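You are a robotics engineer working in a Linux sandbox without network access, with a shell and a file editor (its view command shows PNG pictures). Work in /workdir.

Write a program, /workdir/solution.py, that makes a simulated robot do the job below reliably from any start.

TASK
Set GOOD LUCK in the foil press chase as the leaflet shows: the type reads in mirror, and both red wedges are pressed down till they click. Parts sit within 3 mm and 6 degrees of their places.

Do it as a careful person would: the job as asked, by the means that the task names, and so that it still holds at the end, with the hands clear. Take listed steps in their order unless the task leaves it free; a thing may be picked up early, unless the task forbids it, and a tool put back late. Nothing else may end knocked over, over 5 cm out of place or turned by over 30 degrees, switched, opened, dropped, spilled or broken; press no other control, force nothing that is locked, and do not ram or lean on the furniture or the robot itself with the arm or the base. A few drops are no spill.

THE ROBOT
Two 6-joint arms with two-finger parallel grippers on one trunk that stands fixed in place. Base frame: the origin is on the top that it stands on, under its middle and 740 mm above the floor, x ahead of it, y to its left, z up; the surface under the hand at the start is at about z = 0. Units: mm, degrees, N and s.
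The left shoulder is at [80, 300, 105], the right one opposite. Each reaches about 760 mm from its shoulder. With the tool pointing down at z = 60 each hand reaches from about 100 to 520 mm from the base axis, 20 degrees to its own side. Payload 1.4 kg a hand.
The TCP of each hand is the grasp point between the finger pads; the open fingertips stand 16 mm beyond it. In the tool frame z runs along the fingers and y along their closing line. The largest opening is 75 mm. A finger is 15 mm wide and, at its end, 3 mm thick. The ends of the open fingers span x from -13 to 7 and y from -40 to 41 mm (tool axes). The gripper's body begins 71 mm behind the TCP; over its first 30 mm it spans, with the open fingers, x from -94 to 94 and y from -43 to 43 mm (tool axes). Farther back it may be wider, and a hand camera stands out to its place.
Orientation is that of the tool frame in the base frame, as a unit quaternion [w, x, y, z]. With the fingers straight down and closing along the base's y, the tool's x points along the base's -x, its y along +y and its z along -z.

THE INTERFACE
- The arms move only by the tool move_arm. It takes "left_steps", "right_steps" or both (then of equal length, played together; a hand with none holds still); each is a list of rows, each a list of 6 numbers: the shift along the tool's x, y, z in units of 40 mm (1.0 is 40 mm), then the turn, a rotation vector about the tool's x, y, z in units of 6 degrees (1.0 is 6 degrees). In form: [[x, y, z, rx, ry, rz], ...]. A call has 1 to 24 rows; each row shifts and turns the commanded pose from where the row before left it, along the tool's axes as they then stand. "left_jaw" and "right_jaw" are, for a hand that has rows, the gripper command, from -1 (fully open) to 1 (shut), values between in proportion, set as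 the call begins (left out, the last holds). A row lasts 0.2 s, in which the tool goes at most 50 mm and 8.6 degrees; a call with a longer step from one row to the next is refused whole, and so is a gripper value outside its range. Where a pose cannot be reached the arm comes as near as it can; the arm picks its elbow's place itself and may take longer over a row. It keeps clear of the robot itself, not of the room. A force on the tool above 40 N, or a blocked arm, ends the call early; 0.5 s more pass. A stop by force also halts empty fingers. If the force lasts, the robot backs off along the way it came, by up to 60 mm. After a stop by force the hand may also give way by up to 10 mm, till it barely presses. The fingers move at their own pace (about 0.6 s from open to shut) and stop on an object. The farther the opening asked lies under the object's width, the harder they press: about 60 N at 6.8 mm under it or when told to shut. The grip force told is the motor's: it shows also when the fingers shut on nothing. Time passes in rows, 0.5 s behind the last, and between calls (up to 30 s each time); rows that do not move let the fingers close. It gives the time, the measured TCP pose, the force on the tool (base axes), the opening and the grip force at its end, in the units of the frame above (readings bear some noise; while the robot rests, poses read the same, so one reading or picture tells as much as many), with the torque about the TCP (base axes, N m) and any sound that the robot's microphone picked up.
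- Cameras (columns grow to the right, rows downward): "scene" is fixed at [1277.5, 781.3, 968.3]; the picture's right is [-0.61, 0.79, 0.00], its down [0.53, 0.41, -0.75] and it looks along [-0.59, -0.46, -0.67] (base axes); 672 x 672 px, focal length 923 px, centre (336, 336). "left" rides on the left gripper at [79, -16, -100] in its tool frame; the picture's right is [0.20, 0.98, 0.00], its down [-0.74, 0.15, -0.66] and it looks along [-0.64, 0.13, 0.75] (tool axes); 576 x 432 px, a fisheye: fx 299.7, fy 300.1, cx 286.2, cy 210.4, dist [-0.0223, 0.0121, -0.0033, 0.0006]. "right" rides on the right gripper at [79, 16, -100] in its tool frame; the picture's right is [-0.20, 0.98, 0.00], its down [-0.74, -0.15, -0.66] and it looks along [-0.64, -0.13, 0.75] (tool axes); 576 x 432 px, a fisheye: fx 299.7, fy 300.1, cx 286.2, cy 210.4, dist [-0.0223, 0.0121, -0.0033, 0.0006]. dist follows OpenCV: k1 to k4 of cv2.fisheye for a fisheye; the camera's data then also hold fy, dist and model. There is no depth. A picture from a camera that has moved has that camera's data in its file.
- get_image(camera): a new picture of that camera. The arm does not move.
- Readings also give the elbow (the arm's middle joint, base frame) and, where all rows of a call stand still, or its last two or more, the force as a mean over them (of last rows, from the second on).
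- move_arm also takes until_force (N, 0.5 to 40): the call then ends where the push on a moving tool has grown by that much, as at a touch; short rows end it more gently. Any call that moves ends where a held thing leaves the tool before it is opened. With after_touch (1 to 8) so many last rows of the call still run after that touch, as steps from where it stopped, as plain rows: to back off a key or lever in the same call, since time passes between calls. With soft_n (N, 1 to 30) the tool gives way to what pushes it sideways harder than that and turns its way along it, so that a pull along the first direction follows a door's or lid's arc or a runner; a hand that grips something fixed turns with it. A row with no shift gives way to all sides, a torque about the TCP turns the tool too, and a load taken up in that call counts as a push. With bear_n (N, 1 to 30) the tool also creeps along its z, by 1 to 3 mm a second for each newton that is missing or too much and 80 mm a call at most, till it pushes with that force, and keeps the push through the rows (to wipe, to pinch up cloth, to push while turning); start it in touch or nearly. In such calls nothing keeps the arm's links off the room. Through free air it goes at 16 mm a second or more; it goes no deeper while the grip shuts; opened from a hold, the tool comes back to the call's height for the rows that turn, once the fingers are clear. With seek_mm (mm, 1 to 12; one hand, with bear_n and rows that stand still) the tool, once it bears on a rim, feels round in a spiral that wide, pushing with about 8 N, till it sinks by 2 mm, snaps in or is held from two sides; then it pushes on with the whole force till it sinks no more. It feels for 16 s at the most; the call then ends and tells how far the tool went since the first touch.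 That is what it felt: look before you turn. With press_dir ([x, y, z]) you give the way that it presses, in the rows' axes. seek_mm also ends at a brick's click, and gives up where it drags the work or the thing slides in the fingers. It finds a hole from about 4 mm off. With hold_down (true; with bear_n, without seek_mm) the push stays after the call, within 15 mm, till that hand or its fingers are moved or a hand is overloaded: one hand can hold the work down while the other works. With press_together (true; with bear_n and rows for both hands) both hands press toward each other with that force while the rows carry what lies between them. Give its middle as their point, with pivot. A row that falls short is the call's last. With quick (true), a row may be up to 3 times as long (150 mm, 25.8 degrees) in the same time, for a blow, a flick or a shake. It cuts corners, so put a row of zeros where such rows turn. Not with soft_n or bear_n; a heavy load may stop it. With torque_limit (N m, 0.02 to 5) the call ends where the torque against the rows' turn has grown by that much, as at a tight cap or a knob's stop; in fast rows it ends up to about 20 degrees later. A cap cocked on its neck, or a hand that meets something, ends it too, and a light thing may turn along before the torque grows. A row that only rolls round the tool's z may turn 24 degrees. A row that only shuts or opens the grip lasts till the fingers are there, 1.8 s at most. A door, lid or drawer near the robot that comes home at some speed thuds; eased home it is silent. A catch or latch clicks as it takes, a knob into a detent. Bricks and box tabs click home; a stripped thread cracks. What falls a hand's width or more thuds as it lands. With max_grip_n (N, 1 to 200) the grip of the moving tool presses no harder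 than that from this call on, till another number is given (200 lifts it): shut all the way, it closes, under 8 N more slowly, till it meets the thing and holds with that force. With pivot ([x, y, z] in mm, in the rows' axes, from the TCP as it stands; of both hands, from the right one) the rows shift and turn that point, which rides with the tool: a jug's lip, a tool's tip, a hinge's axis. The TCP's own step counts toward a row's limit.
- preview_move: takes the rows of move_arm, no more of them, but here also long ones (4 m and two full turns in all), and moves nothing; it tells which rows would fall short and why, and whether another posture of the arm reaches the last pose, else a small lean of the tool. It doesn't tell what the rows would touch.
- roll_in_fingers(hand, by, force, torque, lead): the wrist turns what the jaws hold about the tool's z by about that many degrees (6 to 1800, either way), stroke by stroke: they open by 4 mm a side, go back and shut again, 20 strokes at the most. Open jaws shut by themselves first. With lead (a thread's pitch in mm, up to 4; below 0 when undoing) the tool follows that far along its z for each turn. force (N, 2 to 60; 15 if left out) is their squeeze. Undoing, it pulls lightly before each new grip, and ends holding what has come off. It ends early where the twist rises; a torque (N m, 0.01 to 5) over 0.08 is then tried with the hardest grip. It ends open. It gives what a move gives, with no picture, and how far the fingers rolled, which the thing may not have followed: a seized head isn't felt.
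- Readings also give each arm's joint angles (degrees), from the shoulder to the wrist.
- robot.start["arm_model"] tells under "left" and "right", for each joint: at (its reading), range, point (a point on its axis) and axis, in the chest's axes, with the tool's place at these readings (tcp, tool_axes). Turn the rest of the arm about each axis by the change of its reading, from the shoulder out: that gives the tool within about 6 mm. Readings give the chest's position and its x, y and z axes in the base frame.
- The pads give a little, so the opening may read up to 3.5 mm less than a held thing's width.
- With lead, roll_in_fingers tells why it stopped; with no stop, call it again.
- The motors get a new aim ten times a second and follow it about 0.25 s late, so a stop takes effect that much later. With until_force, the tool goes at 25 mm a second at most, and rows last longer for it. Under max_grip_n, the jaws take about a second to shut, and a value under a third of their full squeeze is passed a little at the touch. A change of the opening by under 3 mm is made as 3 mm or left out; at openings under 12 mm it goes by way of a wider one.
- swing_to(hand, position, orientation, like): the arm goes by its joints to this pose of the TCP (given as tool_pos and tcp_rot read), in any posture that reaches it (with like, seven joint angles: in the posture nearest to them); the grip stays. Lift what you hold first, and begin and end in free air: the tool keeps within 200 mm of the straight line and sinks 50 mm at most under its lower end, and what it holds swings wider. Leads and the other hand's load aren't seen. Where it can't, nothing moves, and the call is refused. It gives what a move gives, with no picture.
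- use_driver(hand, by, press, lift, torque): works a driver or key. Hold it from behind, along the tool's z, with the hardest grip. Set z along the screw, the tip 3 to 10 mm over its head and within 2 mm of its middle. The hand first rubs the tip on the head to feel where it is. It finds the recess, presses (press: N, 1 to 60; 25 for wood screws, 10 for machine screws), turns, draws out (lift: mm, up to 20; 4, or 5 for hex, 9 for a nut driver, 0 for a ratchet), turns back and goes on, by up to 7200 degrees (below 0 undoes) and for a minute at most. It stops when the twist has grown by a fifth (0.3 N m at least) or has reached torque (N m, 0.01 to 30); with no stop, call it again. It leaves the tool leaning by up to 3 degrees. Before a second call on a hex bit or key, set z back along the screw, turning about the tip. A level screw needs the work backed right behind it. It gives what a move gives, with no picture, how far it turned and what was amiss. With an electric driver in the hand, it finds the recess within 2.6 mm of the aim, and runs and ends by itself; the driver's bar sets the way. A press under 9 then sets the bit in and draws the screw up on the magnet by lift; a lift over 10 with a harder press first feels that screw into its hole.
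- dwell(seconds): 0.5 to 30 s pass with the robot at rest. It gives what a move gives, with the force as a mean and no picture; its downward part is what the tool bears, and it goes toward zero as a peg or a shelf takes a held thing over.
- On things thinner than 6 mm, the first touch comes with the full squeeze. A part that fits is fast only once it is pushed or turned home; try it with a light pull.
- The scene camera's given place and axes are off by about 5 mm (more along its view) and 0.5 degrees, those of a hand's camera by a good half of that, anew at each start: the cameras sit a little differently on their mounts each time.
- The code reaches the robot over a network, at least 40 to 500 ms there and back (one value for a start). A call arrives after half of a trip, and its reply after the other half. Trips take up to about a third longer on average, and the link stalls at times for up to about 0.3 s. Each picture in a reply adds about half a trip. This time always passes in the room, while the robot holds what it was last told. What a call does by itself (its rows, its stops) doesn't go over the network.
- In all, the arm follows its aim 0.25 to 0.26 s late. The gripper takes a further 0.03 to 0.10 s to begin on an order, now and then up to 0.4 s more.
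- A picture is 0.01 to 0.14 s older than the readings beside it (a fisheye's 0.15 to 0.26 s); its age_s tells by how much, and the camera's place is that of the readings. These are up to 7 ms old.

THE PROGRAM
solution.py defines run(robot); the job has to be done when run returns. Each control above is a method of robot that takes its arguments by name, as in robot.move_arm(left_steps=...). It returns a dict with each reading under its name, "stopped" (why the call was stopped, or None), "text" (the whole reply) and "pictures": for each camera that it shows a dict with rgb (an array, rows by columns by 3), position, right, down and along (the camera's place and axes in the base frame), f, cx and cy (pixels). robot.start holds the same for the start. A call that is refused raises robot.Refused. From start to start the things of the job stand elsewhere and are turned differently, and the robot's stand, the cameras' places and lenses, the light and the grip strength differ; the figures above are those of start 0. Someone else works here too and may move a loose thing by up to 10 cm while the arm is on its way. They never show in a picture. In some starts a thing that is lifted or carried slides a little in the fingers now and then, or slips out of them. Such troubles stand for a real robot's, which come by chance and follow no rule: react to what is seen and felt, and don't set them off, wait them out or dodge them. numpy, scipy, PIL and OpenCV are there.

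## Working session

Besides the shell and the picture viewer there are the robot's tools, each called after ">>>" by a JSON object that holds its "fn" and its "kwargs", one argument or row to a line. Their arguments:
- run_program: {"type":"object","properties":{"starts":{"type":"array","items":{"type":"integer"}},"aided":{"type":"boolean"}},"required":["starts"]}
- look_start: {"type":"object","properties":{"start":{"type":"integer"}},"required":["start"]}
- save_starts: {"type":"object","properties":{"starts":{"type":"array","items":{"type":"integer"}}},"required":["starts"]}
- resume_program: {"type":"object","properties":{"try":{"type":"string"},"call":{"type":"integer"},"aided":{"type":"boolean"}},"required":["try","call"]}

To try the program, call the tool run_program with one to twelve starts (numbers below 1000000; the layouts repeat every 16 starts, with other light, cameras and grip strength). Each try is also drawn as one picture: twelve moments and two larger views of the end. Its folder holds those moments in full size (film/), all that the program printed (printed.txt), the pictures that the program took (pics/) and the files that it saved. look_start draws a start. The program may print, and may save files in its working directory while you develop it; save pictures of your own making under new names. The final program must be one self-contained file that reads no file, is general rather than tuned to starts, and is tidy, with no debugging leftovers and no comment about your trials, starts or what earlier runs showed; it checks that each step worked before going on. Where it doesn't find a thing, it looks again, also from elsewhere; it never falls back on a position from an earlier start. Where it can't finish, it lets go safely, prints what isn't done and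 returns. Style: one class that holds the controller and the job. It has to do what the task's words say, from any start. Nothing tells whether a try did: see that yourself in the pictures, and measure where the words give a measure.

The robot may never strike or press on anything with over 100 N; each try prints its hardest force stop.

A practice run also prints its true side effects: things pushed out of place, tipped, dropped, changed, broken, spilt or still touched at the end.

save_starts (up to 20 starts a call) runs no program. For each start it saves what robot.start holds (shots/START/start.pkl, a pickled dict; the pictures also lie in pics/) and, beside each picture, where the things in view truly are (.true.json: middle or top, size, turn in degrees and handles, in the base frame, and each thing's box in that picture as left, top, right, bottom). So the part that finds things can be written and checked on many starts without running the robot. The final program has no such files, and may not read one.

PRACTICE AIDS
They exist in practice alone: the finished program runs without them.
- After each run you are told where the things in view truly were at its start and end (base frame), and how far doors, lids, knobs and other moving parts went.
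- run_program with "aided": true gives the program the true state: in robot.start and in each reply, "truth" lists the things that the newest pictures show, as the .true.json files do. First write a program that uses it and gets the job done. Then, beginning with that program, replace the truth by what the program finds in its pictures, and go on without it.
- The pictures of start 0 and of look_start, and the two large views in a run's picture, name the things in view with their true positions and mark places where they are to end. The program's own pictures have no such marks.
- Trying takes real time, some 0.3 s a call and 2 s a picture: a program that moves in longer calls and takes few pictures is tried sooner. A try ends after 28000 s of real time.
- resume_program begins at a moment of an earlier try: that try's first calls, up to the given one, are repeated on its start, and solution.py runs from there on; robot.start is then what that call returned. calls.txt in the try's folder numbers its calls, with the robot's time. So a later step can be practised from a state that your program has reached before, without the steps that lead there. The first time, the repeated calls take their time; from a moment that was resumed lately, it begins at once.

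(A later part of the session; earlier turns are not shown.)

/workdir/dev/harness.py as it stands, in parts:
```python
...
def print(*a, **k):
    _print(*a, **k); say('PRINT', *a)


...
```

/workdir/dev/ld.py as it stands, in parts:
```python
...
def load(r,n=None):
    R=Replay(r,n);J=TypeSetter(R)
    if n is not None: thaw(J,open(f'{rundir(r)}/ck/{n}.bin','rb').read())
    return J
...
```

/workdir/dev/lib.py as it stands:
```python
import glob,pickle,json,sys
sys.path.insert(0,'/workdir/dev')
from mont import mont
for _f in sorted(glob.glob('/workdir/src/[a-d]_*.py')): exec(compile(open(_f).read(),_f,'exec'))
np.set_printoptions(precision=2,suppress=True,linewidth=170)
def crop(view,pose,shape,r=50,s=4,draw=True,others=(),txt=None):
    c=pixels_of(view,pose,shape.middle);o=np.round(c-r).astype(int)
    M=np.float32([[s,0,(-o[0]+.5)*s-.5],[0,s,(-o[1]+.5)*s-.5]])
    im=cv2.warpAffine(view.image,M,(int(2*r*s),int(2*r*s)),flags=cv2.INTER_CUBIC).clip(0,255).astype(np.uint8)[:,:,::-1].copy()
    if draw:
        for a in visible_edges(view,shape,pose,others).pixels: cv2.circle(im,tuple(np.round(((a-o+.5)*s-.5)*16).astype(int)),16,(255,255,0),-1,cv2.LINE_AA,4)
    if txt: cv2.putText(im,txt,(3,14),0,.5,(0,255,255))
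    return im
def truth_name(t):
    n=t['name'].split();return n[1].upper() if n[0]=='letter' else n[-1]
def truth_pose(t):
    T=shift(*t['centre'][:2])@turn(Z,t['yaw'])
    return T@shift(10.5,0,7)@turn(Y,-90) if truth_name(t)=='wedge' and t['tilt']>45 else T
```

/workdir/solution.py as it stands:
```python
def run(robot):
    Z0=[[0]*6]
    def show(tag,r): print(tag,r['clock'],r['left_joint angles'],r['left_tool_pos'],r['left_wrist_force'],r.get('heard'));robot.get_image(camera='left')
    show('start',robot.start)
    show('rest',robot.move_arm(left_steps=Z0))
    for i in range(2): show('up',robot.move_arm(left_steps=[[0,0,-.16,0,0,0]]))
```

```bash
cd /workdir && cat src/g_plan2.py; cat dev/harness.py dev/build.py dev/ed.py
```

```text
    def choose(self, name, seat):
        """The part of this name that is easiest to set, and its next move; no move if none can be taken."""
        for skew in (0, 15, -15, 30, -30, 42, -42):
            for _ in range(6):
                moves = [(part, self.plan(part, seat, skew)) for part in self.loose(name)]
                moves = [(part, move) for part, move in moves if move]
                if not moves:
                    break
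                part, move = min(moves, key=lambda pair: pair[1].count)
                if all(self.would_reach(move.hand, tool) for tool in (self.grasp_pose(part, move), move.goal @ move.grasp)):
                    return part, move
        return self.loose(name)[0], None

    def grasp_pose(self, part, move):
        return skewed(self.pose_of(part) @ move.grasp, move.skew)

    def can_work(self, hand, tool, opening, room, spare=0.0, least=2.0):
        """Whether a hand can come down to a pose, for its joints and for the room."""
        joints = joints_to_read(hand, np.array([tool, above(tool, LIFT)]), self.errors(hand))
        return hand in self.outlook and leeway(joints).min() > least and self.is_free(hand, tool, opening, room, spare)

    # ------------------------------------------------------------ handling

    def glide(self, hand, *poses, step=8.0, force=NONE):
        """Leads the tool along straight lines through true poses."""
        return self.send(hand, [self.read_as(hand, pose, force) for pose in poses], step)

    def settle(self, hand, pose):
        """Leads the tool to a pose in free air, anew while friction leaves it off. Tells whether it followed."""
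        for _ in range(3):
            if gap(self.tool(hand), pose)[0] > 1.6:
                self.glide(hand, pose)
                if not self.arrived(hand):
                    return False
        return True

    def lead(self, part, *poses, **options):
        """Leads a held part through poses."""
        return self.glide(part.where, *[pose @ invert(part.local) for pose in poses], **options)

    def rise(self, hand):
        self.glide(hand, above(self.tool(hand), LIFT))
        self.arrived(hand)

    def grip(self, part, move):
        """Shuts the fingers on a loose part. Tells whether they have it."""
        hand, opening = move.hand, move.width + GAPE + abs(move.skew) / 2
        planned = self.grasp_pose(part, move)

        def stayed():
            return self.knows(part) and max(gap(planned, self.grasp_pose(part, move))) < 10

        self.travel(hand, above(planned, LIFT), opening)
        self.look(hand, True, part)
        if not stayed() or not self.can_work(hand, self.grasp_pose(part, move), opening, self.room(hand, part), -2.5, 0):
            return False
        self.glide(hand, self.grasp_pose(part, move))
        if not self.arrived(hand):
            self.barred[hand].append(joints_to_read(hand, planned, self.errors(hand)))
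            raise RuntimeError("the hand did not get down")
        self.look(hand, False, part)
        if stayed():
            self.settle(hand, self.grasp_pose(part, move))
            self.set_jaw(hand, 0)
        if not stayed() or not self.grips(hand, move.width):
            self.set_jaw(hand, opening)
            self.forget(part)
            self.rise(hand)
            return False
        miss = untwist(invert(self.tool(hand) @ shift(z=PAD)) @ self.grasp_pose(part, move) @ shift(z=PAD))
        part.grip = part.local = about(PAD * Z, twist(miss * [1, 0, 1, 0, 1, 0])) @ invert(move.grasp)
        part.where, part.width, self.held[hand] = hand, move.width, part
        return True

    def bring(self, part, pose):
        """Carries a held part to well above a pose, and looks."""
        self.travel(part.where, above(pose @ invert(part.local), LIFT))
        self.look(part.where)

    def release(self, part, gape):
        hand = part.where
        self.glide(hand, self.tool(hand))
        self.held[hand] = None
        self.set_jaw(hand, part.width + gape)

    def landing(self, part, rest, room, most):
        """Where to let go of a held part for it to come to this rest: tipped by a little, if the hand needs that."""
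        grasp = invert(part.local)
        axis = (rest @ grasp)[:3, 1]
        for angle in (0, 3, -3, 6, -6, 10, -10, 20, -20, 35, -35) if abs(axis[2]) < 0.4 else ():
            pose = tipped(part.shape, rest, axis, angle)
            if abs(angle) <= most and self.can_work(part.where, pose @ grasp, part.width + GAPE, room, -0.7, 1):
                return pose
        return None

    def set_down(self, part, rest, most=10):
        """Puts a held part on the bench."""
        hand = part.where
        pose = self.landing(part, rest, self.room(hand, parked=True), most)
        self.bring(part, rest if pose is None else pose)
        pose = self.landing(part, rest, self.room(hand), most)
        if pose is None:
            raise RuntimeError("no room to put it down")
        self.lead(part, shift(z=8) @ pose)
        self.lead(part, pose, step=4, force=-1.5 * Z)
        self.leave(part, 2 + gap(pose, rest)[1] / 4)

    def leave(self, part, doubt):
        """Lets go of a part that stands on the bench, and looks where it is."""
        hand, landed = part.where, self.pose_of(part)
        self.release(part, GAPE)
        self.lay(part, landed, doubt)
        self.rise(hand)
        self.look(hand, True, part)

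    def put_aside(self, part):
        """Puts a held part down wherever its hand can, upright if it can."""
        hand, room, spots = part.where, self.room(part.where, parked=True), self.free_spots(part)
        now = self.pose_of(part)
        for faces, most in (([0], 6), ([part.face, place_of(part.shape, now)[0]], 10), (range(len(FACES)), 35)):
            rests = [lying(part.shape, face, np.r_[spot[:2], yaw]) for face in faces for spot in spots
                     for yaw in range(0, 360, 30)]
            for rest in sorted(rests, key=lambda rest: sum(gap(now, rest))):
                pose = self.landing(part, rest, room, most)
                if pose is not None and self.would_reach(hand, pose @ invert(part.local)):
                    return self.set_down(part, rest, most + 5)
        raise RuntimeError(f"no place for the {part.name}")

    def plan_drag(self, part):
        """A slight hold on a part, and a stroke that draws it over the bench towards the chase."""
        pose, middle = self.pose_of(part), self.middle_of(part)
        inward = unit((self.middle_of(self.chase) - middle) * [1, 1, 0])
        ends = carry(pose, [part.shape.middle + x * X for x in ((-55, 0, 55) if part.name == "bar" else (0,))])
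        rooms = {hand: self.room(hand, part, parked=True) for hand in SIDE}
        others = Record(planes=rooms["left"].planes[1:], balls=rooms["left"].balls)
        strokes = [carry(turn(Z, bend), DRAG * inward) for bend in (0, 25, -25, 50, -50, 85, -85)]
        strokes = [stroke for stroke in strokes if clearance(np.array(
            [np.r_[(end + share * stroke)[:2], 5, 17] for end in ends for share in (0.3, 0.65, 1)]), others) > 0]
        for hand in sorted(SIDE, key=lambda hand: np.linalg.norm(middle - ROOT[hand])):
            draws = self.random.uniform(-1, 1, (12000, 7))
            for spread in (0.2, 0.1, 0.05, 0.03, 0.02, 0.02):
                nips = make_nips(part.shape, part.face, draws)
                tools = skewed(pose @ nips.poses, nips.skews)
                room = leeway(joints_to_read(hand, np.array([tools, above(tools, LIFT)]), self.errors(hand))).min(0)
                faults = nips.faults + (1.6 - room).clip(0)
                if sum(faults == 0) > 1000:
                    break
                best = draws[np.argsort(faults, kind="stable")[:300]]
                draws = self.random.normal(np.tile(best, (40, 1)), spread).clip(-1, 1)
            costs = nips.costs + (10 - room).clip(0) / 4
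            for index in sorted(np.nonzero(faults == 0)[0][:1500], key=costs.__getitem__):
                tool, opening = tools[index], nips.widths[index] + GAPE + abs(nips.skews[index]) / 2
                for stroke in strokes if self.can_work(hand, tool, opening, rooms[hand], 0, 1.5) else ():
                    if (all(self.can_work(hand, shift(*share * stroke) @ tool, opening, rooms[hand]) for share in (0.5, 1))
                            and self.would_reach(hand, tool)):
                        return Record(hand=hand, grasp=nips.poses[index], width=nips.widths[index],
                                      skew=nips.skews[index], stroke=stroke)
        raise RuntimeError("it is out of reach")

    def drag(self, part):
        """Draws a part that no hand can take up to where one can."""
        move = self.plan_drag(part)
        if self.grip(part, move):
            self.glide(move.hand, shift(*move.stroke + Z) @ self.tool(move.hand))
            self.leave(part, 5)

    # ------------------------------------------------------------ in the chase

    def facing(self, part, pose):
        """Half a turn for a part that serves either way round and points against the chase's x."""
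        return turn(Z, 180 * (part.name in TWO_WAY and pose[:3, 0] @ self.pose_of(self.chase)[:3, 0] < 0))

    def offset(self, part, seat):
        """How far a part is from its seat, in the chase's axes."""
        pose = self.pose_of(part)
        return untwist(invert(self.pose_of(self.chase) @ seat) @ pose @ self.facing(part, pose))

    def row_end(self, seat):
        """How far the row of a seat is filled."""
        return min([part.local[0, 3] - part.shape.size[0] / 2 for part in self.parts
                    if part.seat is not None and part.seat[1, 3] == seat[1, 3]], default=POCKET[0])

    def stages(self, part, seat, attempt):
        """A part's way into its seat: the stages that get it between the walls, and those that get it home.

        Each is an offset from the seat (along the row, outwards, up), a roll, pitch and yaw, and a push.
        The part goes in tilted, low edge first, and that edge is led against the wall before it comes level."""
        depth = RIM - FLOOR
        if part.name == "bar":
            inside = -3.0 - attempt
            return [(stage, (0, 0, 0)) for stage in (
                (inside, inside, depth + 3, 8, 3.5, 0), (inside, inside, depth - 4.5, 8, 3.5, 0),
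                (5, 5, depth - 5, 8, 3.5, 0), (4, 1.5, depth - 5, 8, 0, 1.2), (3, 3, depth - 6, 8, 0, -1.2),
                (0, 0, depth - 7, 0, 0, 0), (0, 0, -4, 0, 0, 0))], []
        touch, inside = self.row_end(seat) - seat[0, 3] - part.shape.size[0] / 2, -4.0 - attempt / 2
        x = min(touch, 2.5) / 2 if part.name == "wedge" else min(touch, 0) - 4.5 - attempt
        entry = [((x, inside, depth + 4.5, 7, 0, 0), (0, 0, 0)), ((x, inside, depth - 1.5, 7, 0, 0), (0, 0, -2)),
                 ((x, 0.5, depth - 2, 7, 0, 0), (0, 3 + attempt / 2, -2)), ((x, 0, depth - 6, 4, 0, 0), (0, 1, -2.5)),
                 ((x, 0, 0, 0, 0, 0), (0, 0, -2))]
        home = [((0, 0, 0, 0, 0, 0), (3, 0, -0.5)), ((0, 0, 0, 0, 0, 0), (1, 0, -1.5))]
        return entry, [] if part.name == "wedge" else home

    def enter(self, part, seat, attempt):
        """Leads a held part from above into its seat. Tells whether it got there."""
        hand, side, way = part.where, np.sign(seat[1, 3]) or 1, self.facing(part, self.pose_of(part))
        pivot = np.array([1, side, 0]) * part.shape.size / 2 * (part.name == "bar")
        entry, home = self.stages(part, seat, attempt)

        def pose_at(x, y, z, roll, pitch, yaw):
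            tilt = turn(Z, side * yaw) @ turn(Y, pitch) @ turn(X, -side * roll)
            return self.pose_of(self.chase) @ seat @ shift(x, side * y, z) @ about(pivot, tilt) @ way

        def go_through(stages):
            for stage, (along, outwards, up) in stages:
                force = self.pose_of(self.chase)[:3, :3] @ (along, side * outwards, up)
                self.lead(part, pose_at(*stage), step=2.5, force=force)

        self.lead(part, shift(z=13) @ pose_at(*entry[0][0]), pose_at(*entry[0][0]))
        self.arrived(hand)
        self.look(hand, False)
        self.settle(hand, pose_at(*entry[0][0]) @ invert(part.local))
        go_through(entry[1:])
        _, across, up = self.offset(part, seat)[:3]
        if up > (4.5 if part.name == "wedge" else 3.5) or abs(across) > 3:
            return False
        go_through(home)
        return True

    def is_seated(self, part, seat):
        along, across, up, *turns = np.abs(self.offset(part, seat))
        return along < 7 and across < 2.5 and up < (6.5 if part.name == "wedge" else 5) and max(turns) < 8

    def insert(self, part, seat, goal):
        """Sets a held part into the chase, and looks whether it sits."""
        hand = part.where
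        self.bring(part, goal)
        if not self.can_work(hand, goal @ invert(part.local), part.width + RELEASE, self.room(hand), -3.5, 0):
            raise RuntimeError("it is held awry")
        for attempt in range(3):
            if self.enter(part, seat, attempt):
                break
            self.rise(hand)
            self.look(hand)
        else:
            raise RuntimeError("it would not go in")
        local = invert(self.pose_of(self.chase)) @ self.pose_of(part)
        self.release(part, RELEASE)
        part.where, part.local, part.face, part.seat, part.seen = "chase", local, 0, seat, None
        self.rise(hand)
        self.look(hand)
        if not self.survey(lambda: part.seen, self.middle_of(part), 40, 4):
            self.forget(part)
            raise RuntimeError("it was not seen in the chase")
        part.seat = seat if self.is_seated(part, seat) else None

    def lock(self, wedge, attempt):
        """Presses a wedge down with the shut fingertips till it clicks or the force is spent."""
        clicks, room = self.clicks, {hand: self.room(hand, wedge, parked=True) for hand in SIDE}

        def pose_at(yaw, lean):
            top = wedge.seat @ shift((-3, -1.5, -4.5)[attempt], 0, wedge.shape.size[2] + 3)
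            return self.pose_of(self.chase) @ top @ turn(Z, yaw) @ turn(Y, lean) @ DOWN @ shift(z=-TIP)

        for lean, hand, yaw in product((0, -10, 10), (self.working, OTHER[self.working]), (180, 90, -90, 135, -135, 0)):
            if (self.can_work(hand, pose_at(yaw, lean), 0, room[hand], least=8)
                    and leeway(solve(hand, shift(z=-PRESS) @ pose_at(yaw, lean))) > 4):
                break
        else:
            raise RuntimeError("no hand can press it")
        self.travel(hand, above(pose_at(yaw, lean), 25), 0)
        self.look(hand, False)
        self.glide(hand, shift(z=6) @ pose_at(yaw, lean))
        self.look(hand, False)
        for depth in range(0, PRESS + 1, 10):
            stopped = self.glide(hand, shift(z=-depth) @ pose_at(yaw, lean), step=4)
            if stopped or self.clicks > clicks or self.reply[hand + "_wrist_force"][2] > 32:
                break
        self.rise(hand)


# ======== development harness (not part of the final program)
import pickle, os, time, traceback, base64, zlib, sys
np.set_printoptions(precision=2, suppress=True, linewidth=200)
TRACE = []
LOOKS = {}
SAVE_LOOKS = True


_print = print
def print(*a, **k):
    _print(*a, **k); say('PRINT', *a)


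def say(*a, **k):
    TRACE.append(' '.join(map(str, a)))
    with open(TRACE_FILE, 'a') as f: f.write(TRACE[-1] + '\n')


TRACE_FILE = 'trace.txt'


class Logged:
    def __init__(s, robot):
        s.r, s.log, s.n, s.truth = robot, [], 0, None
        s.Refused = robot.Refused
        s.start = robot.start
        s.truth = robot.start.get('truth')
        s.log.append(('start', {}, s.strip(robot.start)))

    def strip(s, r):
        r = dict(r)
        r['pictures'] = {c: {**p, 'rgb': cv2.imencode('.png', p['rgb'])[1]} for c, p in r.get('pictures', {}).items()}
        return r

    def __getattr__(s, name):
        def call(**k):
            s.n += 1
            try:
                r = getattr(s.r, name)(**k)
            except s.Refused as e:
                s.log.append((name, k, ('refused', str(e)))); say('REFUSED', e); raise
            s.log.append((name, k, s.strip(r)))
            if r.get('truth'): s.truth = r['truth']
            if name == 'preview_move':
                if 'short' in r['text']: say(f'  [{s.n}] preview', r['text'][:110])
            elif name != 'get_image':
                if r.get('stopped'): say(f'  [{s.n}] STOPPED', r['stopped'])
                for key in r:
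                    if 'sound' in key or 'heard' in key: say(f'  [{s.n}]', key, r[key])
            return r
        return call


def overlay(J, view, tag=''):
    im = view.image.astype(np.uint8)[..., ::-1].copy()
    im = cv2.resize(im, None, fx=2, fy=2, interpolation=cv2.INTER_CUBIC)
    for t in J.parts + [J.chase, J.leaflet]:
        if t:
            for a in visible_edges(view, t.shape, J.pose_of(t)).pixels:
                cv2.circle(im, tuple(np.round(((a + .5) * 2 - .5) * 16).astype(int)), 14,
                           (255, 255, 0) if t.seen is view else (0, 0, 255), -1, cv2.LINE_AA, 4)
    cv2.putText(im, f'{J.robot.n} {tag}', (3, 22), 0, .8, (0, 255, 255), 2)
    os.makedirs(DBG, exist_ok=True)
    cv2.imwrite(f'{DBG}/{J.robot.n:04d}.jpg', im, [cv2.IMWRITE_JPEG_QUALITY, 85])


def describe(a):
    if isinstance(a, Record):
        if hasattr(a, 'shape'): return f'<{a.name}>'
        if hasattr(a, 'stroke'): return f'<{a.hand} nip {a.grasp[:3, 3].round()} z {a.grasp[:3, 2].round(2)} skew {a.skew:.0f} stroke {a.stroke.round()}>'
        if hasattr(a, 'grasp'): return f'<{a.hand} lean {np.degrees(np.arctan2(-a.grasp[2,0], -a.grasp[2,2])):.0f} seats {a.seats} n {a.count} skew {a.skew} goal {a.goal[:2,3].round()}>'
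        return '<rec>'
    if isinstance(a, np.ndarray) and a.shape == (4, 4): return f'{a[:3,3].round(1)}h{heading(a[:,0]):.0f}'
    if callable(a): return "fn"
    if isinstance(a, (list, tuple)): return " ".join(map(describe, a))
    return str(a)[:60]


def traced(name):
    old = getattr(TypeSetter, name, None)
    if not old: return
    def new(J, *a, **k):
        t0 = time.process_time()
        say(f"[{J.robot.n}] {J.reply['clock']:.0f}s > {name}", *map(describe, a), flush=True)
        try:
            r = old(J, *a, **k)
        except RuntimeError as e:
            say(f'[{J.robot.n}] ! {name} raised', e); raise
        if r is not None or name == 'plan': say(f'[{J.robot.n}] < {name}', describe(r), f'cpu {time.process_time() - t0:.1f}')
        return r
    setattr(TypeSetter, name, new)


_look = TypeSetter.look
def look(J, hand, *a, **k):
    old = list(J.parts)
    if SAVE_LOOKS: LOOKS[J.robot.n + 1] = (freeze(J), hand, [[i for i, p in enumerate(J.parts) if p is x] if isinstance(x, Record) else x for x in a])
    t0 = time.process_time()
    v = _look(J, hand, *a, **k)
    isin = lambda p, l: any(p is o for o in l)
    new = [(p.name, p.face, *J.middle_of(p)[:2].round().astype(int).tolist()) for p in J.parts if not isin(p, old)]
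    gone = [p.name for p in old if not isin(p, J.parts)]
    say(f'  [{J.robot.n}] look {hand}', describe(J.tool(hand)), 'C' if J.chase.seen is v else '-', 'L' if J.leaflet and J.leaflet.seen is v else '-',
          ' '.join(p.name + {'bench': '', 'chase': '*'}.get(p.where, '^') for p in J.parts if p.seen is v and isin(p, old)), f'NEW {new}' if new else '', f'GONE {gone}' if gone else '', f'{time.process_time() - t0:.1f}s')
    overlay(J, v)
    return v
TypeSetter.look = look
for _n in ('find_fixtures', 'survey', 'plan', 'grip', 'plan_drag', 'set_down', 'insert', 'set_part', 'lock', 'check', 'let_go', 'drag', 'put_aside', 'recover', 'drive_no', 'enter', 'advance_no'): traced(_n)
DBG = 'dbg'


def show_map(J):
    for p in J.parts: say('   ', p.name, p.where, p.face, J.middle_of(p).round(1), round(heading(J.pose_of(p)[:, 0]), 1))
    say('    chase', J.state[J.chase.slots], 'leaflet', J.leaflet and J.state[J.leaflet.slots])
    for h in SIDE: say('   ', h, J.errors(h))


def freeze(J):
    d = dict(vars(J)); d.pop('robot'); d['stands'] = []
    d['views'] = {c: Record(**{k: x for k, x in vars(v).items() if k in ('bend', 'focal', 'centre', 'camera')}) for c, v in J.views.items()}
    import copy
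    d = copy.copy(d); memo = {}
    def cp(t):
        if t is None: return None
        if id(t) not in memo: memo[id(t)] = Record(**{**vars(t), 'seen': None, 'shape': None})
        return memo[id(t)]
    d['parts'] = [cp(p) for p in J.parts]; d['chase'] = cp(J.chase); d['leaflet'] = cp(J.leaflet)
    d['held'] = {h: cp(p) for h, p in J.held.items()}
    d['reply'] = {k: x for k, x in J.reply.items() if k != 'pictures'}
    return zlib.compress(pickle.dumps(d), 1)


def thaw(J, blob):
    vars(J).update(pickle.loads(zlib.decompress(blob)))
    for p in J.parts: p.shape = SHAPES[p.name]
    J.chase.shape = CHASE
    if J.leaflet: J.leaflet.shape = LEAFLET


def checkpoint(J):
    os.makedirs('ck', exist_ok=True)
    open(f'ck/{J.robot.n}.bin', 'wb').write(freeze(J)); say(f'[{J.robot.n}] checkpoint')


_lead = TypeSetter.lead
def lead(J, part, *a, **k):
    r = _lead(J, part, *a, **k); h = part.where; seat = J.dev_seat
    if np.linalg.norm(J.offset(part, seat)[:3]) < 25: say(f'    [{J.robot.n}] stage', part.name, 'at', J.offset(part, seat).round(1), 'F', (J.pose_of(J.chase)[:3, :3].T @ J.reply[h + '_wrist_force']).round(1), 'open', J.reply[h + '_opening'])
    return r
TypeSetter.lead = lead
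_send = TypeSetter.send
def send(J, *a, **k):
    try: return _send(J, *a, **k)
    except RuntimeError as e: say(f'[{J.robot.n}] !!', e); raise
TypeSetter.send = send
_set_part = TypeSetter.set_part
def set_part(J, *a):
    checkpoint(J); J.dev_seat = a[1]
    r = _set_part(J, *a)
    for p in J.parts:
        if p.seat is a[1] or p.seat is not None and (p.seat == a[1]).all(): say(f'[{J.robot.n}] SEATED', p.name, J.offset(p, p.seat).round(1))
    return r
TypeSetter.set_part = set_part
_held = TypeSetter.find_held
def find_held(J, view, *a):
    p = J.held[view.camera]; g = p.grip; r = _held(J, view, *a)
    if p.where in SIDE: say('    held', p.name, p.seen is view, untwist(about(-PAD * Z, p.local @ invert(g))).round(1), 'WIDE' * (g is not p.grip))
    return r
TypeSetter.find_held = find_held


def experiment(J):
    J.do_job()


def run(robot):
    R = Logged(robot)
    J = TypeSetter(R)
    try:
        if STATE:
            thaw(J, base64.b64decode(STATE)); R.n = STATE_CALL
        experiment(J)
    except Exception:
        say(traceback.format_exc()); print(traceback.format_exc()[-600:])
    finally:
        try: show_map(J)
        except Exception: pass
        pickle.dump(R.log, open('log.pkl', 'wb')); pickle.dump(LOOKS, open('looks.pkl', 'wb'))
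"""build.py [final] | [exp=FILE] [ck=RUN/ck/N.bin]"""
import sys,glob,base64,os
a=dict(x.split('=') if '=' in x else (x,1) for x in sys.argv[1:])
s=''.join(open(f).read() for f in sorted(glob.glob('/workdir/src/[a-z]_*.py')))
if 'final' not in a:
    s+=open('/workdir/dev/harness.py').read()
    if 'exp' in a: s+='\n\n'+open(a['exp']).read()
    if 'ck' in a: s+=f"\nSTATE={base64.b64encode(open(a['ck'],'rb').read())!r}\nSTATE_CALL={int(os.path.basename(a['ck'])[:-4])}\n"
    else: s+='\nSTATE=None\n'
open('/workdir/solution.py','w').write(s);compile(s,'solution.py','exec');print(len(s.splitlines()),'lines')
def sub(f,a,b):
    f='/workdir/'+f;s=open(f).read();assert s.count(a)==1,(f,a,s.count(a));open(f,'w').write(s.replace(a,b))
```

```bash
cd /workdir && ls runs/ && ls runs/022_start61 runs/022_start61/pics | head -40; cat dev/x7.py; cat runs/022_start61/trace.txt | tail -30 | cut -c1-170; cat dev/sum.sh dev/tr.sh dev/py; cat dev/ld.py
```

```text
002_start1
003_start12
004_start12
005_start12
006_start12
007_start12
008_start0
008_start1
008_start12
008_start15
009_start12
010_start12
011_start12
012_start12
013_start12
014_start12
015_start12
016_start12
017_start12
018_start16
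018_start18
018_start20
018_start31
019_start33
019_start34
019_start35
019_start37
019_start38
019_start45
020_start48
020_start50
020_start51
020_start53
020_start54
020_start61
021_start61
022_start61
runs/022_start61:
calls.txt
film
film.png
pics
printed.txt
solution.py

runs/022_start61/pics:
537_left.json
537_left.png
539_left.json
539_left.png
541_left.json
541_left.png
543_left.json
543_left.png
def run(robot):
    Z0=[[0]*6]
    def show(tag,r): print(tag,r['clock'],r['left_joint angles'],r['left_tool_pos'],r['left_wrist_force'],r.get('heard'));robot.get_image(camera='left')
    show('start',robot.start)
    show('rest',robot.move_arm(left_steps=Z0))
    for i in range(2): show('up',robot.move_arm(left_steps=[[0,0,-.16,0,0,0]]))
#!/bin/bash
for d in /workdir/runs/$1*; do echo -n "$(basename $d | cut -d_ -f2): "; grep -E '> enter|< enter|!! the|WIDE|raised|STOPPED|> lock|> drag|> put_aside|> set_down|< grip False|PRINT|Error' $d/trace.txt | sed -E 's/.*> enter <([a-zA-Z]+)>.*/ \1/; s/.*< enter True.*/+/; s/.*< enter False.*/-/; s/^\[([0-9]+)\] !! the (.*) slipped.*/[\1 SLIP \2]/; s/.*! set_part raised.*//; s/^\[([0-9]+)\] ! (\S+) raised (.*)/[\1 \2: \3]/; s/.*held (\S+) .*WIDE/[WIDE \1]/; s/.*STOPPED.*held thing.*//; s/ *\[([0-9]+)\] STOPPED.*/[\1 STOP]/; s/.*> lock.*/!/; s/.*> drag.*/(drag)/; s/.*> put_aside.*/(aside)/; s/.*> set_down.*/./; s/^\[([0-9]+)\] < grip False.*/(\1 nogrip)/; s/PRINT GOOD.*/ OK/' | tr -d '\n' | cut -c1-${W:-700}; echo; done
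#!/bin/bash
# tr.sh [run-prefix] [grep-pattern] : trace without the map dump, at most $N lines
d=$(ls -d /workdir/runs/${1}* | tail -1); echo $d; grep -v -E '^    \S+ (bench|chase) [0-9]|^    (left|right|chase) \[|checkpoint' $d/trace.txt | grep -E "${2:-.}" | cut -c1-${W:-170} | ${T:-head} -n ${N:-70}
#!/bin/bash
# runs a script with ld.py loaded, output capped
f=$1; shift; (echo "exec(open('/workdir/dev/ld.py').read())"; cat $f) > /tmp/_run_$$.py
python /tmp/_run_$$.py "$@" > /tmp/_out_$$.txt 2> /tmp/_err_$$.txt; cut -c1-${W:-200} /tmp/_out_$$.txt | ${T:-head} -n ${N:-60}; tail -n 6 /tmp/_err_$$.txt | cut -c1-200; rm -f /tmp/_run_$$.py /tmp/_out_$$.txt /tmp/_err_$$.txt
import sys,glob,pickle,time
sys.path.insert(0,'/workdir/dev')
from mont import mont
open('/tmp/all.py','w').write(''.join(open(f).read() for f in sorted(glob.glob('/workdir/src/[a-z]_*.py'))));exec(compile(open('/tmp/all.py').read(),'/tmp/all.py','exec'))
_src=dict(globals())
exec(compile(open('/workdir/dev/harness.py').read(),'/workdir/dev/harness.py','exec'))
TRACE_FILE='/dev/stdout';DBG='/tmp/dbg'
print=_print
def say(*a,**k): print(*a)
def checkpoint(J): pass
def rundir(r): return sorted(glob.glob(f'/workdir/runs/{r}*'))[-1]
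def unstrip(r):
    r=dict(r);r['pictures']={c:{**p,'rgb':cv2.imdecode(p['rgb'],1)} for c,p in r.get('pictures',{}).items()};return r
class Replay:
    class Refused(Exception): pass
    def __init__(s,r,n=None):
        s.log=pickle.load(open(rundir(r)+'/log.pkl','rb'));s.start=unstrip(s.log[0][2])
        cks=[int(f.split('/')[-1][:-4]) for f in glob.glob(rundir(r)+'/ck/*.bin')]
        src=open(rundir(r)+'/solution.py').read()
        s.base=int(src.split('STATE_CALL=')[-1]) if 'STATE_CALL=' in src else 0
        s.n=s.base if n is None else n
    def at(s,n): return s.log[n-s.base]
    def __getattr__(s,name):
        def call(**k):
            s.n+=1;nm,kk,r=s.at(s.n)
            assert nm==name,(s.n,nm,name)
            return unstrip(r)
        return call
def load(r,n=None):
    R=Replay(r,n);J=TypeSetter(R)
    if n is not None: thaw(J,open(f'{rundir(r)}/ck/{n}.bin','rb').read())
    return J
def goto(J,n):
    """takes the readings of the last move before call n"""
    k=n-1
    while J.robot.at(k)[0] in ('get_image','preview_move'): k-=1
    J.take_reply(J.robot.at(k)[2]);J.robot.n=n-1
    for h in SIDE: J.jaw[h]=J.reply[h+'_opening']

def looks(r):
    """yields (n, J, hand, args) with J as it was before each look"""
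    global SAVE_LOOKS
    SAVE_LOOKS=False
    R=Replay(r);J=TypeSetter(R)
    for n,(blob,hand,a) in pickle.load(open(rundir(r)+'/looks.pkl','rb')).items():
        thaw(J,blob);R.n=n-1;R.log[n-R.base]
        yield n,J,hand,[(J.parts[x[0]] if x else None) if isinstance(x,list) else x for x in a]cat: runs/022_start61/trace.txt: No such file or directory
```

```bash
cd /workdir && cat runs/022_start61/printed.txt | cut -c1-220 | head; python - <<'E'
import cv2,numpy as np,glob
ims=[cv2.imread(f) for f in sorted(glob.glob('runs/022_start61/pics/*.png'))]
cv2.imwrite('dev/m0.png',np.vstack([np.hstack(ims[:2]),np.hstack(ims[2:4])]))
E
N=45 W=170 dev/tr.sh 020_start61 '^ *\[4[5-9][0-9]\]|held wedge'
```

```text
start 839.3 [19.5, 52.7, 0.0, 46.7, 73.5, 92.7, 18.0] [500.5, 137.7, 39.8] [0.8, -0.5, 0.6] None
rest 840.6 [19.5, 52.7, 0.0, 46.7, 73.5, 92.7, 18.0] [500.4, 137.7, 39.8] [1.8, -0.9, 0.0] None
up 842.0 [19.7, 52.6, 0.0, 46.4, 74.4, 92.7, 18.1] [498.3, 137.2, 42.3] [-4.0, 1.9, -1.8] None
up 843.3 [19.7, 52.3, 0.0, 45.1, 75.7, 92.7, 18.1] [497.3, 137.0, 50.2] [5.4, -1.7, 0.1] None
/workdir/runs/020_start61
    held wedge True [-0.2  0.1  1.  -0.1  4.3  0.1] 
  [451] look left [447.7 294.1  18. ]h104 - - wedge   0.1s
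[453] < grip True cpu 0.5
[454] 789s > set_down <wedge> [330. 225.   0.]h-90
    held wedge True [-0.3  0.2  0.7 -0.   3.9  0. ] 
  [458] look left [333.4 258.5  65.1]h-91 C - G* L* O* O* wedge^ D* spacer* spacer* K* C* wedge T U*   0.8s
  [464] look left [327.8 253.9  64. ]h-90 C - L* O* wedge D* spacer* spacer* K* C* wedge T U*   0.8s
[464] 806s > survey fn [452.53 169.47  16.  ] 90 8
[464] < survey <wedge> <wedge> cpu 0.0
[464] 806s > plan <wedge> [-51.  22.   6.]h0 0
[464] < plan <left lean 10 seats True n 1 skew 0 goal [504. 147.]> cpu 1.2
[464] 806s > plan <wedge> [-51.  22.   6.]h0 0
[464] < plan <left lean 85 seats False n 3 skew 0 goal [458. 265.]> cpu 1.6
[465] 806s > grip <wedge> <left lean 10 seats True n 1 skew 0 goal [504. 147.]>
  [468] look left [328.6 230.2  67.1]h-90 C - L* wedge spacer* K* C* wedge T U*   0.5s
  [470] look left [329.5 226.7  30.5]h-90 C - wedge   0.1s
[471] < grip True cpu 0.7
[472] 819s > insert <wedge> [-51.  22.   6.]h0 [503.5 147.5   6. ]h-180
    held wedge True [-0.2  0.3  1.7 -0.1 -0.7  0.1] 
  [474] look left [503.8 150.5  76.5]h-180 C - O* O* wedge^ D* K* C* U*   0.5s
[474] 823s > enter <wedge> [-51.  22.   6.]h0 0
    [475] stage wedge at [-0.6 -2.8 14.8 -6.7 -0.2 -0.2] F [-7.6  2.7  2.5] open 24.2
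    held wedge True [ 0.9  0.  -0.7  0.1 -5.1  0. ] 
  [476] look left [501.3 146.7  52.7]h179 C - wedge^   0.1s
    [478] stage wedge at [ 0.1 -3.1  9.1 -7.  -0.1 -0.1] F [1.1 0.9 1.3] open 24.2
    [479] stage wedge at [ 0.6  3.9  7.  -6.5 -0.5 -0.1] F [ 7.2 -5.4 -1.4] open 24.2
    [480] stage wedge at [ 0.5  0.3  2.1 -4.7  0.   0.2] F [-9.7  3.4  3.7] open 24.2
    [481] stage wedge at [ 0.6 -0.3  1.7 -0.6 -0.   0.4] F [-2.7  1.9  2.9] open 24.2
[481] < enter True cpu 0.2
  [485] look left [514.8 144.   74.3]h-180 C - O* O* D* K* C* U* NEW [('block', 0, 573, 110)]  0.8s
[485] 841s > survey fn [502.9  147.69  18.16] 40 4
  [488] look left [451.6  71.3 137.5]h150 C L E O* O* D* K* C* U* NEW [('wedge', 3, 575, 115)] GONE ['block'] 1.1s
  [490] look left [422.9 204.3 130.3]h165 C L G* L* E O* O* D* spacer* spacer* K* C* U* NEW [('wedge', 3, 576, 113)] GONE ['wedge'] 1.2s
  [492] look left [501.1 183.2  93.1]h121 C L G* E O* O* D* spacer* K* C* U* wedge   0.8s
  [494] look left [347.2 224.2  90. ]h75 C - L* O* O* D* spacer* K* C* wedge U* wedge   0.9s
[494] ! insert raised it was not seen in the chase
[494] 859s > recover
[494] 859s > survey fn [502.89 147.69  18.16] 90 8
[494] < survey <wedge> <wedge> cpu 0.0
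[494] 859s > plan <wedge> [-51.  22.   6.]h0 0
[494] < plan <left lean 85 seats False n 3 skew 0 goal [458. 265.]> cpu 1.7
[494] 859s > plan <wedge> [-51.  22.   6.]h0 0
[494] < plan <left lean -65 seats False n 3 skew 0 goal [465.  78.]> cpu 1.0
[495] 859s > grip <wedge> <left lean 85 seats False n 3 skew 0 goal [458. 265.]>
  [499] look left [138.6 189.5  56.8]h-154 - - wedge T   0.2s
```

View /workdir/dev/m0.png

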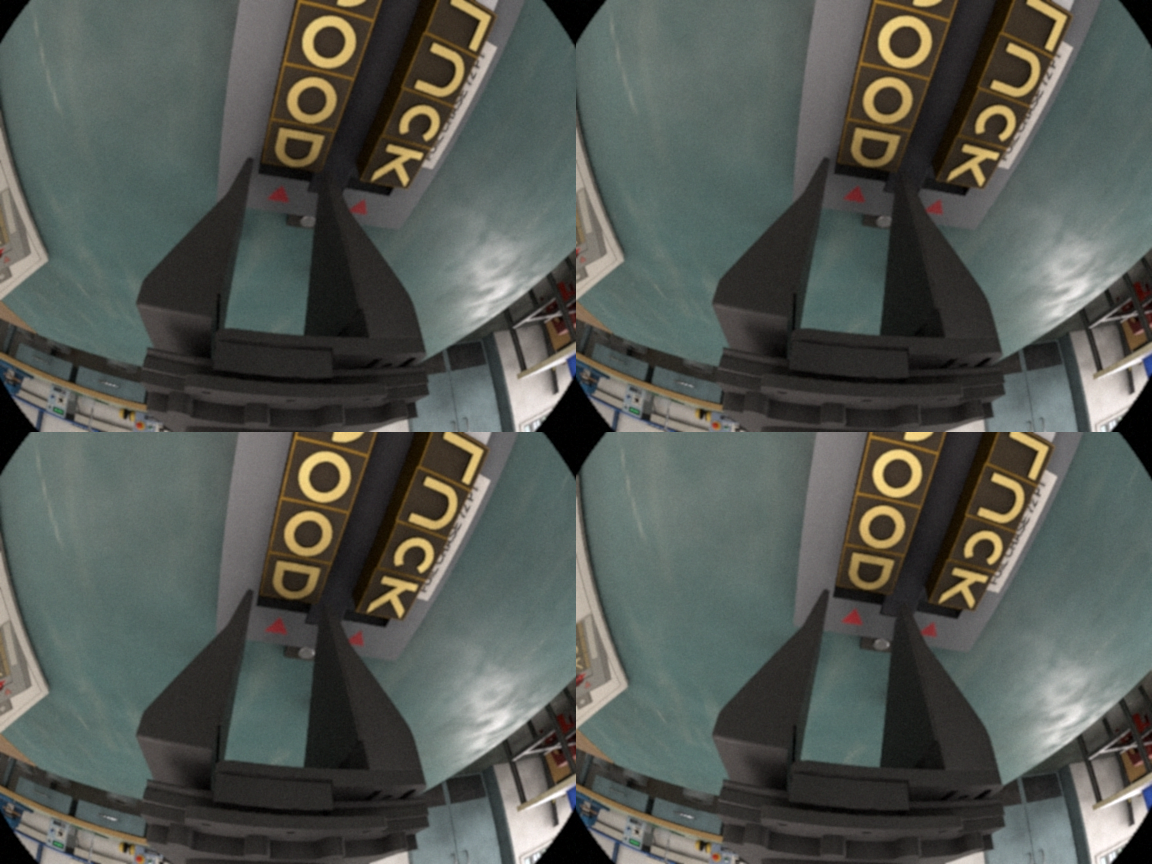

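```bash
cd /workdir && cat > /tmp/a.py <<'E'
for d in sorted(glob.glob('/workdir/runs/0[12][890]_*')):
    if not os.path.exists(d+'/log.pkl'): continue
    log=pickle.load(open(d+'/log.pkl','rb'))
    tr=open(d+'/trace.txt').read().splitlines()[-2:]
    out=[]
    for h,t in zip(SIDE,tr):
        js=np.array([r[h+'_joint angles'] for n,k,r in log if isinstance(r,dict) and h+'_joint angles' in r])
        e=np.array(t.split('[')[1].rstrip(']').split(),float)
        i=js[:,4].argmax()
        out.append(f'{h} J4max {np.sort(js[:,4])[-4:]} off {e[3]:.1f} give {e[20]:.1f} J5 {js[i,5]:.0f} J6 {js[i,6]:.0f}')
    print(d[-11:],*out)
print(log[0][2]['arm_model']['left'])
E
W=1500 dev/py /tmp/a.py; ls runs/020_start61/ck runs/020_start51/ck; cat dev/x4.py
```

```text
010_start12 left J4max [75.9 76.  82.4 82.9] off 2.7 give 0.9 J5 60 J6 28 right J4max [80.9 80.9 80.9 80.9] off 0.0 give 1.6 J5 90 J6 0
018_start16 left J4max [76.7 76.7 79.8 79.8] off 0.8 give 0.6 J5 90 J6 0 right J4max [81.1 81.1 81.2 82. ] off 0.0 give 1.6 J5 90 J6 0
018_start18 left J4max [79.9 80.  80.  82.6] off 2.5 give 1.4 J5 86 J6 -32 right J4max [81.  81.  81.  81.8] off 2.6 give 1.1 J5 90 J6 0
018_start20 left J4max [81.3 81.3 81.3 81.3] off 0.2 give 0.8 J5 89 J6 0 right J4max [81.  81.  81.  81.7] off 1.6 give 0.7 J5 90 J6 0
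018_start31 left J4max [83.6 83.6 83.6 83.6] off -3.0 give 0.7 J5 91 J6 1 right J4max [80.8 80.8 81.7 81.8] off 1.0 give 1.0 J5 90 J6 0
019_start33 left J4max [80.7 80.7 80.7 80.7] off 3.6 give 1.2 J5 90 J6 -0 right J4max [82.7 82.7 82.7 83.1] off -1.8 give 1.2 J5 83 J6 -33
019_start34 left J4max [84.3 84.4 84.5 85.7] off 2.4 give 1.6 J5 91 J6 -30 right J4max [81.7 81.7 86.  86. ] off 2.6 give 1.2 J5 43 J6 -112
019_start35 left J4max [81.8 81.8 81.8 82.2] off 0.4 give 0.7 J5 87 J6 -36 right J4max [80.8 80.8 82.  82. ] off 0.4 give 0.9 J5 90 J6 0
019_start37 left J4max [84.9 84.9 84.9 84.9] off -3.3 give 1.0 J5 90 J6 -0 right J4max [81.7 81.7 81.7 81.9] off 0.4 give 0.9 J5 90 J6 0
019_start38 left J4max [80.9 80.9 80.9 80.9] off 2.2 give 1.1 J5 90 J6 -0 right J4max [82.2 82.2 82.2 82.2] off -1.0 give 1.5 J5 90 J6 -1
019_start45 left J4max [79.5 79.5 79.9 80. ] off 2.4 give 0.8 J5 90 J6 0 right J4max [80.8 80.8 80.8 82.2] off 0.0 give 1.6 J5 90 J6 0
020_start48 left J4max [79.9 79.9 80.7 83.3] off 0.4 give 0.8 J5 92 J6 20 right J4max [80.8 80.8 80.8 82. ] off 0.0 give 1.6 J5 90 J6 0
020_start50 left J4max [82.5 83.  84.2 84.5] off 2.3 give 1.5 J5 86 J6 -34 right J4max [78.9 78.9 81.6 81.7] off 2.4 give 1.4 J5 90 J6 0
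020_start51 left J4max [81.9 81.9 81.9 81.9] off -0.1 give 0.7 J5 88 J6 3 right J4max [79.7 80.  82.  82. ] off 0.4 give 1.1 J5 90 J6 0
020_start53 left J4max [84.8 84.8 84.8 84.8] off -3.4 give 1.3 J5 90 J6 0 right J4max [81.3 81.3 81.3 82. ] off 0.5 give 1.1 J5 90 J6 0
020_start54 left J4max [81.1 81.1 81.1 81.1] off -0.0 give 1.6 J5 90 J6 0 right J4max [79.4 81.6 82.  82. ] off -0.8 give 1.5 J5 90 J6 0
020_start61 left J4max [80.6 80.7 82.1 82.8] off 2.4 give 0.8 J5 93 J6 18 right J4max [81.  81.  81.  82.2] off 0.0 give 1.6 J5 90 J6 0
{'at': [0.37, 25.81, 0.0, 75.26, 79.98, 89.79, 0.3], 'range': [[-148.0, 173.0], [-88.0, 118.0], [0.0, 0.0], [2.0, 175.0], [-88.0, 88.0], [2.0, 178.0], [-118.0, 118.0]], 'point': [[60.0, 300.0, -40.9], [80.0, 299.8, 0.0], [80.0, 299.8, 0.0], [194.9, 299.1, 237.7], [446.9, 297.5, 249.6], [485.0, 297.3, 174.9], [444.9, 297.4, 140.3]], 'axis': [[0.0, 0.0, -1.0], [0.0065, 1.0, 0.0], [0.0, 0.0, 0.0], [0.0065, 1.0, 0.0], [0.0065, 1.0, 0.0], [0.9998, -0.0065, -0.0182], [0.0182, 0.0035, 0.9998]], 'slides': [False, False, False, False, False, False, False], 'tcp': [398.5, 297.0, 10.1], 'tool_axes': [[-0.9998, 0.0013, 0.0182], [0.0012, 1.0, -0.0035], [-0.0182, -0.0035, -0.9998]]}
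runs/020_start51/ck:
104.bin
147.bin
170.bin
192.bin
218.bin
260.bin
286.bin
326.bin
352.bin
377.bin
481.bin
51.bin
80.bin

runs/020_start61/ck:
104.bin
139.bin
162.bin
187.bin
211.bin
237.bin
262.bin
30.bin
302.bin
330.bin
384.bin
425.bin
644.bin
def experiment(J):
    for name, seat in seats()[10:]:
        J.set_part(name, seat)
    checkpoint(J)
```

```bash
cd /workdir && N=60 T=tail W=150 dev/tr.sh 020_start61 '.' 
```

```text
/workdir/runs/020_start61
[644] 1106s > grip <wedge> <left lean -65 seats False n 3 skew 0 goal [465.  78.]>
  [647] look left [571.9 120.2  64.4]h136 - L E wedge   0.2s
  [649] look left [573.4 117.2  25.5]h135 - - wedge   0.1s
[651] < grip True cpu 0.4
[652] 1120s > set_down <wedge> [465.1  77.7  12.5]h-75
    held wedge True [-2.4  0.6  4.3 -0.  -2.4  0. ] WIDE
  [654] look left [445.8  73.4  55.5]h-166 C - G* L* O* O* D* spacer* spacer* C* U* wedge^   0.6s
  [660] look left [445.7  73.3  57.2]h-165 C - G* L* O* O* D* spacer* spacer* K* C* U* wedge   0.8s
[660] 1133s > survey fn [502.89 147.69  18.16] 90 8
[660] < survey <wedge> cpu 0.0
[660] 1133s > plan <wedge> [-51. -22.   6.]h0 0
[660] < plan <left lean -85 seats False n 3 skew 0 goal [460.  77.]> cpu 1.6
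[660] 1133s > grip <wedge> <left lean -85 seats False n 3 skew 0 goal [460.  77.]>
  [662] look left [448.8  73.5  67.3]h-162 C - G* L* O* O* spacer* spacer* K* C* U* wedge   0.9s
  [664] look left [448.3  74.   24.4]h-160 C -   GONE ['wedge'] 0.2s
[666] < grip False cpu 1.2
[666] 1144s > survey fn [449.99  74.03  12.5 ] 90 8
  [669] look left [461.5  71.1 129.2]h-165 C - G* L* E O* O* D* spacer* spacer* K* C* wedge* U* NEW [('wedge', 3, 450, 75)]  1.2s
[669] < survey <wedge> cpu 1.3
[669] 1148s > plan <wedge> [-51. -22.   6.]h0 0
[669] < plan <left lean 95 seats False n 3 skew 0 goal [333. 235.]> cpu 1.8
[670] 1148s > grip <wedge> <left lean 95 seats False n 3 skew 0 goal [333. 235.]>
  [673] look left [449.   74.3  63.6]h-161 C - G* L* O* O* spacer* spacer* K* C* U* wedge   1.0s
  [675] look left [450.6  74.   27. ]h-161 C - wedge   0.1s
[677] < grip True cpu 1.3
[678] 1163s > set_down <wedge> [332.7 235.1  12.5]h-15
    held wedge True [-0.7 -0.4 -0.2 -0.1 -2.6 -0.2] 
  [680] look left [329.8 226.7  58.4]h75 C - G* L* O* O* D* spacer* spacer* K* C* wedge* T U* wedge^   1.1s
  [686] look left [329.1 228.4  58.9]h75 C - G* L* O* O* D* spacer* spacer* K* C* wedge* U* wedge   1.0s
[686] 1177s > survey fn [449.99  74.03  12.5 ] 90 8
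[686] < survey <wedge> cpu 0.0
[686] 1177s > plan <wedge> [-51. -22.   6.]h0 0
[686] < plan <right lean -40 seats False n 2 skew 0 goal [380.  75.]> cpu 1.9
[688] 1185s > grip <wedge> <right lean -40 seats False n 2 skew 0 goal [380.  75.]>
[688] ! grip raised no free way
[688] 1185s > recover
[688] 1185s > survey fn [449.99  74.03  12.5 ] 90 8
[688] < survey <wedge> cpu 0.0
[688] 1185s > plan <wedge> [-51. -22.   6.]h0 0
[688] < plan <right lean -40 seats False n 2 skew 0 goal [380.  75.]> cpu 2.1
[689] 1185s > grip <wedge> <right lean -40 seats False n 2 skew 0 goal [380.  75.]>
[689] ! grip raised no free way
[689] 1185s > recover
[689] 1185s > survey fn [449.99  74.03  12.5 ] 90 8
[689] < survey <wedge> cpu 0.0
[689] 1185s > plan <wedge> [-51. -22.   6.]h0 0
[689] < plan <right lean -40 seats False n 2 skew 0 goal [380.  75.]> cpu 2.1
[690] 1185s > grip <wedge> <right lean -40 seats False n 2 skew 0 goal [380.  75.]>
[690] ! grip raised no free way
[690] 1185s > recover
[690] 1185s > survey fn [449.99  74.03  12.5 ] 90 8
[690] < survey <wedge> cpu 0.0
[690] 1185s > plan <wedge> [-51. -22.   6.]h0 0
[690] < plan <right lean -40 seats False n 2 skew 0 goal [380.  75.]> cpu 2.0
[691] 1185s > grip <wedge> <right lean -40 seats False n 2 skew 0 goal [380.  75.]>
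[691] ! grip raised no free way
[691] ! set_part raised no free way
PRINT Stopped at the wedge: no free way. Not done: wedge
[691] 1185s > let_go
[691] 1185s > recover
```

```bash
cd /workdir && for d in runs/01[89]_* runs/020_*; do grep -H -A7 '!! the' $d/trace.txt | grep -E '!! the|NEW|STOPPED' | cut -c1-190 | sed 's/runs.//; s/.trace.txt//'; done | head -50; W=400 dev/sum.sh 020; cat dev/t_plan.py
```

```text
018_start31:[290] !! the L slipped out of the fingers
018_start31-  [294] look left [159.1 -66.5  90.8]h-165 C - T D* O* spacer* K G* O* spacer* NEW [('L', 0, 178, 2)]  0.6s
019_start35:[291] !! the U slipped out of the fingers
019_start35-  [294] look right [ 320.2 -151.1  130. ]h-105 C L C G* spacer* O* E D* O* K NEW [('U', 0, 400, -126)]  0.8s
019_start35:[456] !! the K slipped out of the fingers
019_start38:[394] !! the wedge slipped out of the fingers
020_start48:[382] !! the K slipped out of the fingers
020_start48-  [386] look left [588.3  -4.9 139.3]h-155 - L E NEW [('K', 0, 643, 15)]  0.3s
start48: (drag)(drag). bar+ spacer+ spacer+. G+ O+. O+ D+. L+ U+. C+[382 SLIP K]. K+. wedge+!.. wedge+! OK

start50:  bar+ spacer+. spacer+ G+ O+ O+ D+ L+. U+. C+ K+.. wedge+!.. wedge+! OK

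start51:  bar+ spacer+[116 insert: it is held awry](aside). spacer+ G+ O+ O+. D+ L+. U+ C+ K+. wedge- wedge- wedge-[438 insert: it would not go in](aside). wedge+!.. wedge- wedge- wedge-[553 insert: it would not go in](aside). wedge- wedge- wedge-[605 insert: it would not go in](aside). wedge- wedge- wedge-[658 insert: it would not go in](aside). wedge- wedge- wedge-[712 insert: it would not go in]PRINT St

start53:  bar+ spacer+. spacer+. G+ O+ O+. D+ L+(303 nogrip). U+ C+ K+. wedge+!.. wedge+! OK

start54:  bar+ spacer+. spacer+ G+ O+ O+ D+ L+ U+ C+ K+.. wedge+!.. wedge+! OK

start61:  bar- bar+[WIDE bar] bar- bar+(drag) spacer+ spacer+ G+ O+ O+ D+. L+ U+(drag). C+. K+.. wedge+[494 insert: it was not seen in the chase].. wedge+![569 STOP]![582 STOP]! wedge+![632 STOP]!.[WIDE wedge](666 nogrip).[688 grip: no free way][689 grip: no free way][690 grip: no free way][691 grip: no free way]PRINT Stopped at the wedge: no free way. Not done: wedge

from lib import *
import time
exec(''.join(open(f).read() for f in sorted(glob.glob('src/[e-h]_*.py'))))
CH={0:(449,165,180),1:(234,5,-90),2:(282,4,-90),3:(341,-220,-45),4:(286,-1,-90),5:(291,57,-90),6:(295,-198,-90),7:(285,91,-90),8:(286,42,-90),9:(281,6,-90),10:(272,0,-90),11:(407,-115,0),12:(284,0,-90),13:(447,159,180),14:(225,0,-90),15:(278,1,-90)}
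def setup(n):
    S=pickle.load(open(f'shots/{n}/start.pkl','rb'))
    class R: start=S
    J=TypeSetter(R);J.outlook=dict(left=1,right=1);J.scanned[:]=True
    J.chase=J.new_thing('chase',CHASE,shift(*CH[n][:2])@turn(Z,CH[n][2]));seen=[]
    for c in ('scene','left','right'):
        for t in json.load(open(f'shots/{n}/pics/000_{c}.true.json'))['things']:
            if t['centre'] in seen: continue
            seen.append(t['centre']);nm=truth_name(t)
            if nm=='leaflet':
                if not J.leaflet: J.leaflet=J.new_thing('leaflet',LEAFLET,shift(*t['centre'][:2])@turn(Z,t['yaw'])@shift(0,-96.5))
            else: J.parts.append(J.new_thing(nm,SHAPES[nm],truth_pose(t)))
    return J
if __name__=='__main__':
  for n in map(int,sys.argv[1:]):
    J=setup(n);out=[];t0=time.time();tot=0
    for name,seat in seats():
        c=[p for p in J.parts if p.name==name and p.where=='bench']
        if not c: out.append(name+':absent');continue
        p=c[0];s=name+':'
        for k in range(5):
            for skew in (0,15,-15,30,-30,42,-42):
                m=J.plan(p,seat,skew)
                if m: break
            if not m: s+=f'FAIL{J.middle_of(p)[:2].round()}';break
            T=J.pose_of(p)@m.grasp;tot+=1
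            s+=f"{m.hand[0]}{np.degrees(np.arcsin(T[2,0])):.0f}"+(f's{skew}' if skew else '')+' '
            if m.seats: break
            J.lay(p,m.goal)
        p.where='chase';p.local=seat;out.append(s)
    print(n,tot,round(time.time()-t0),'| '.join(out),flush=True)
```

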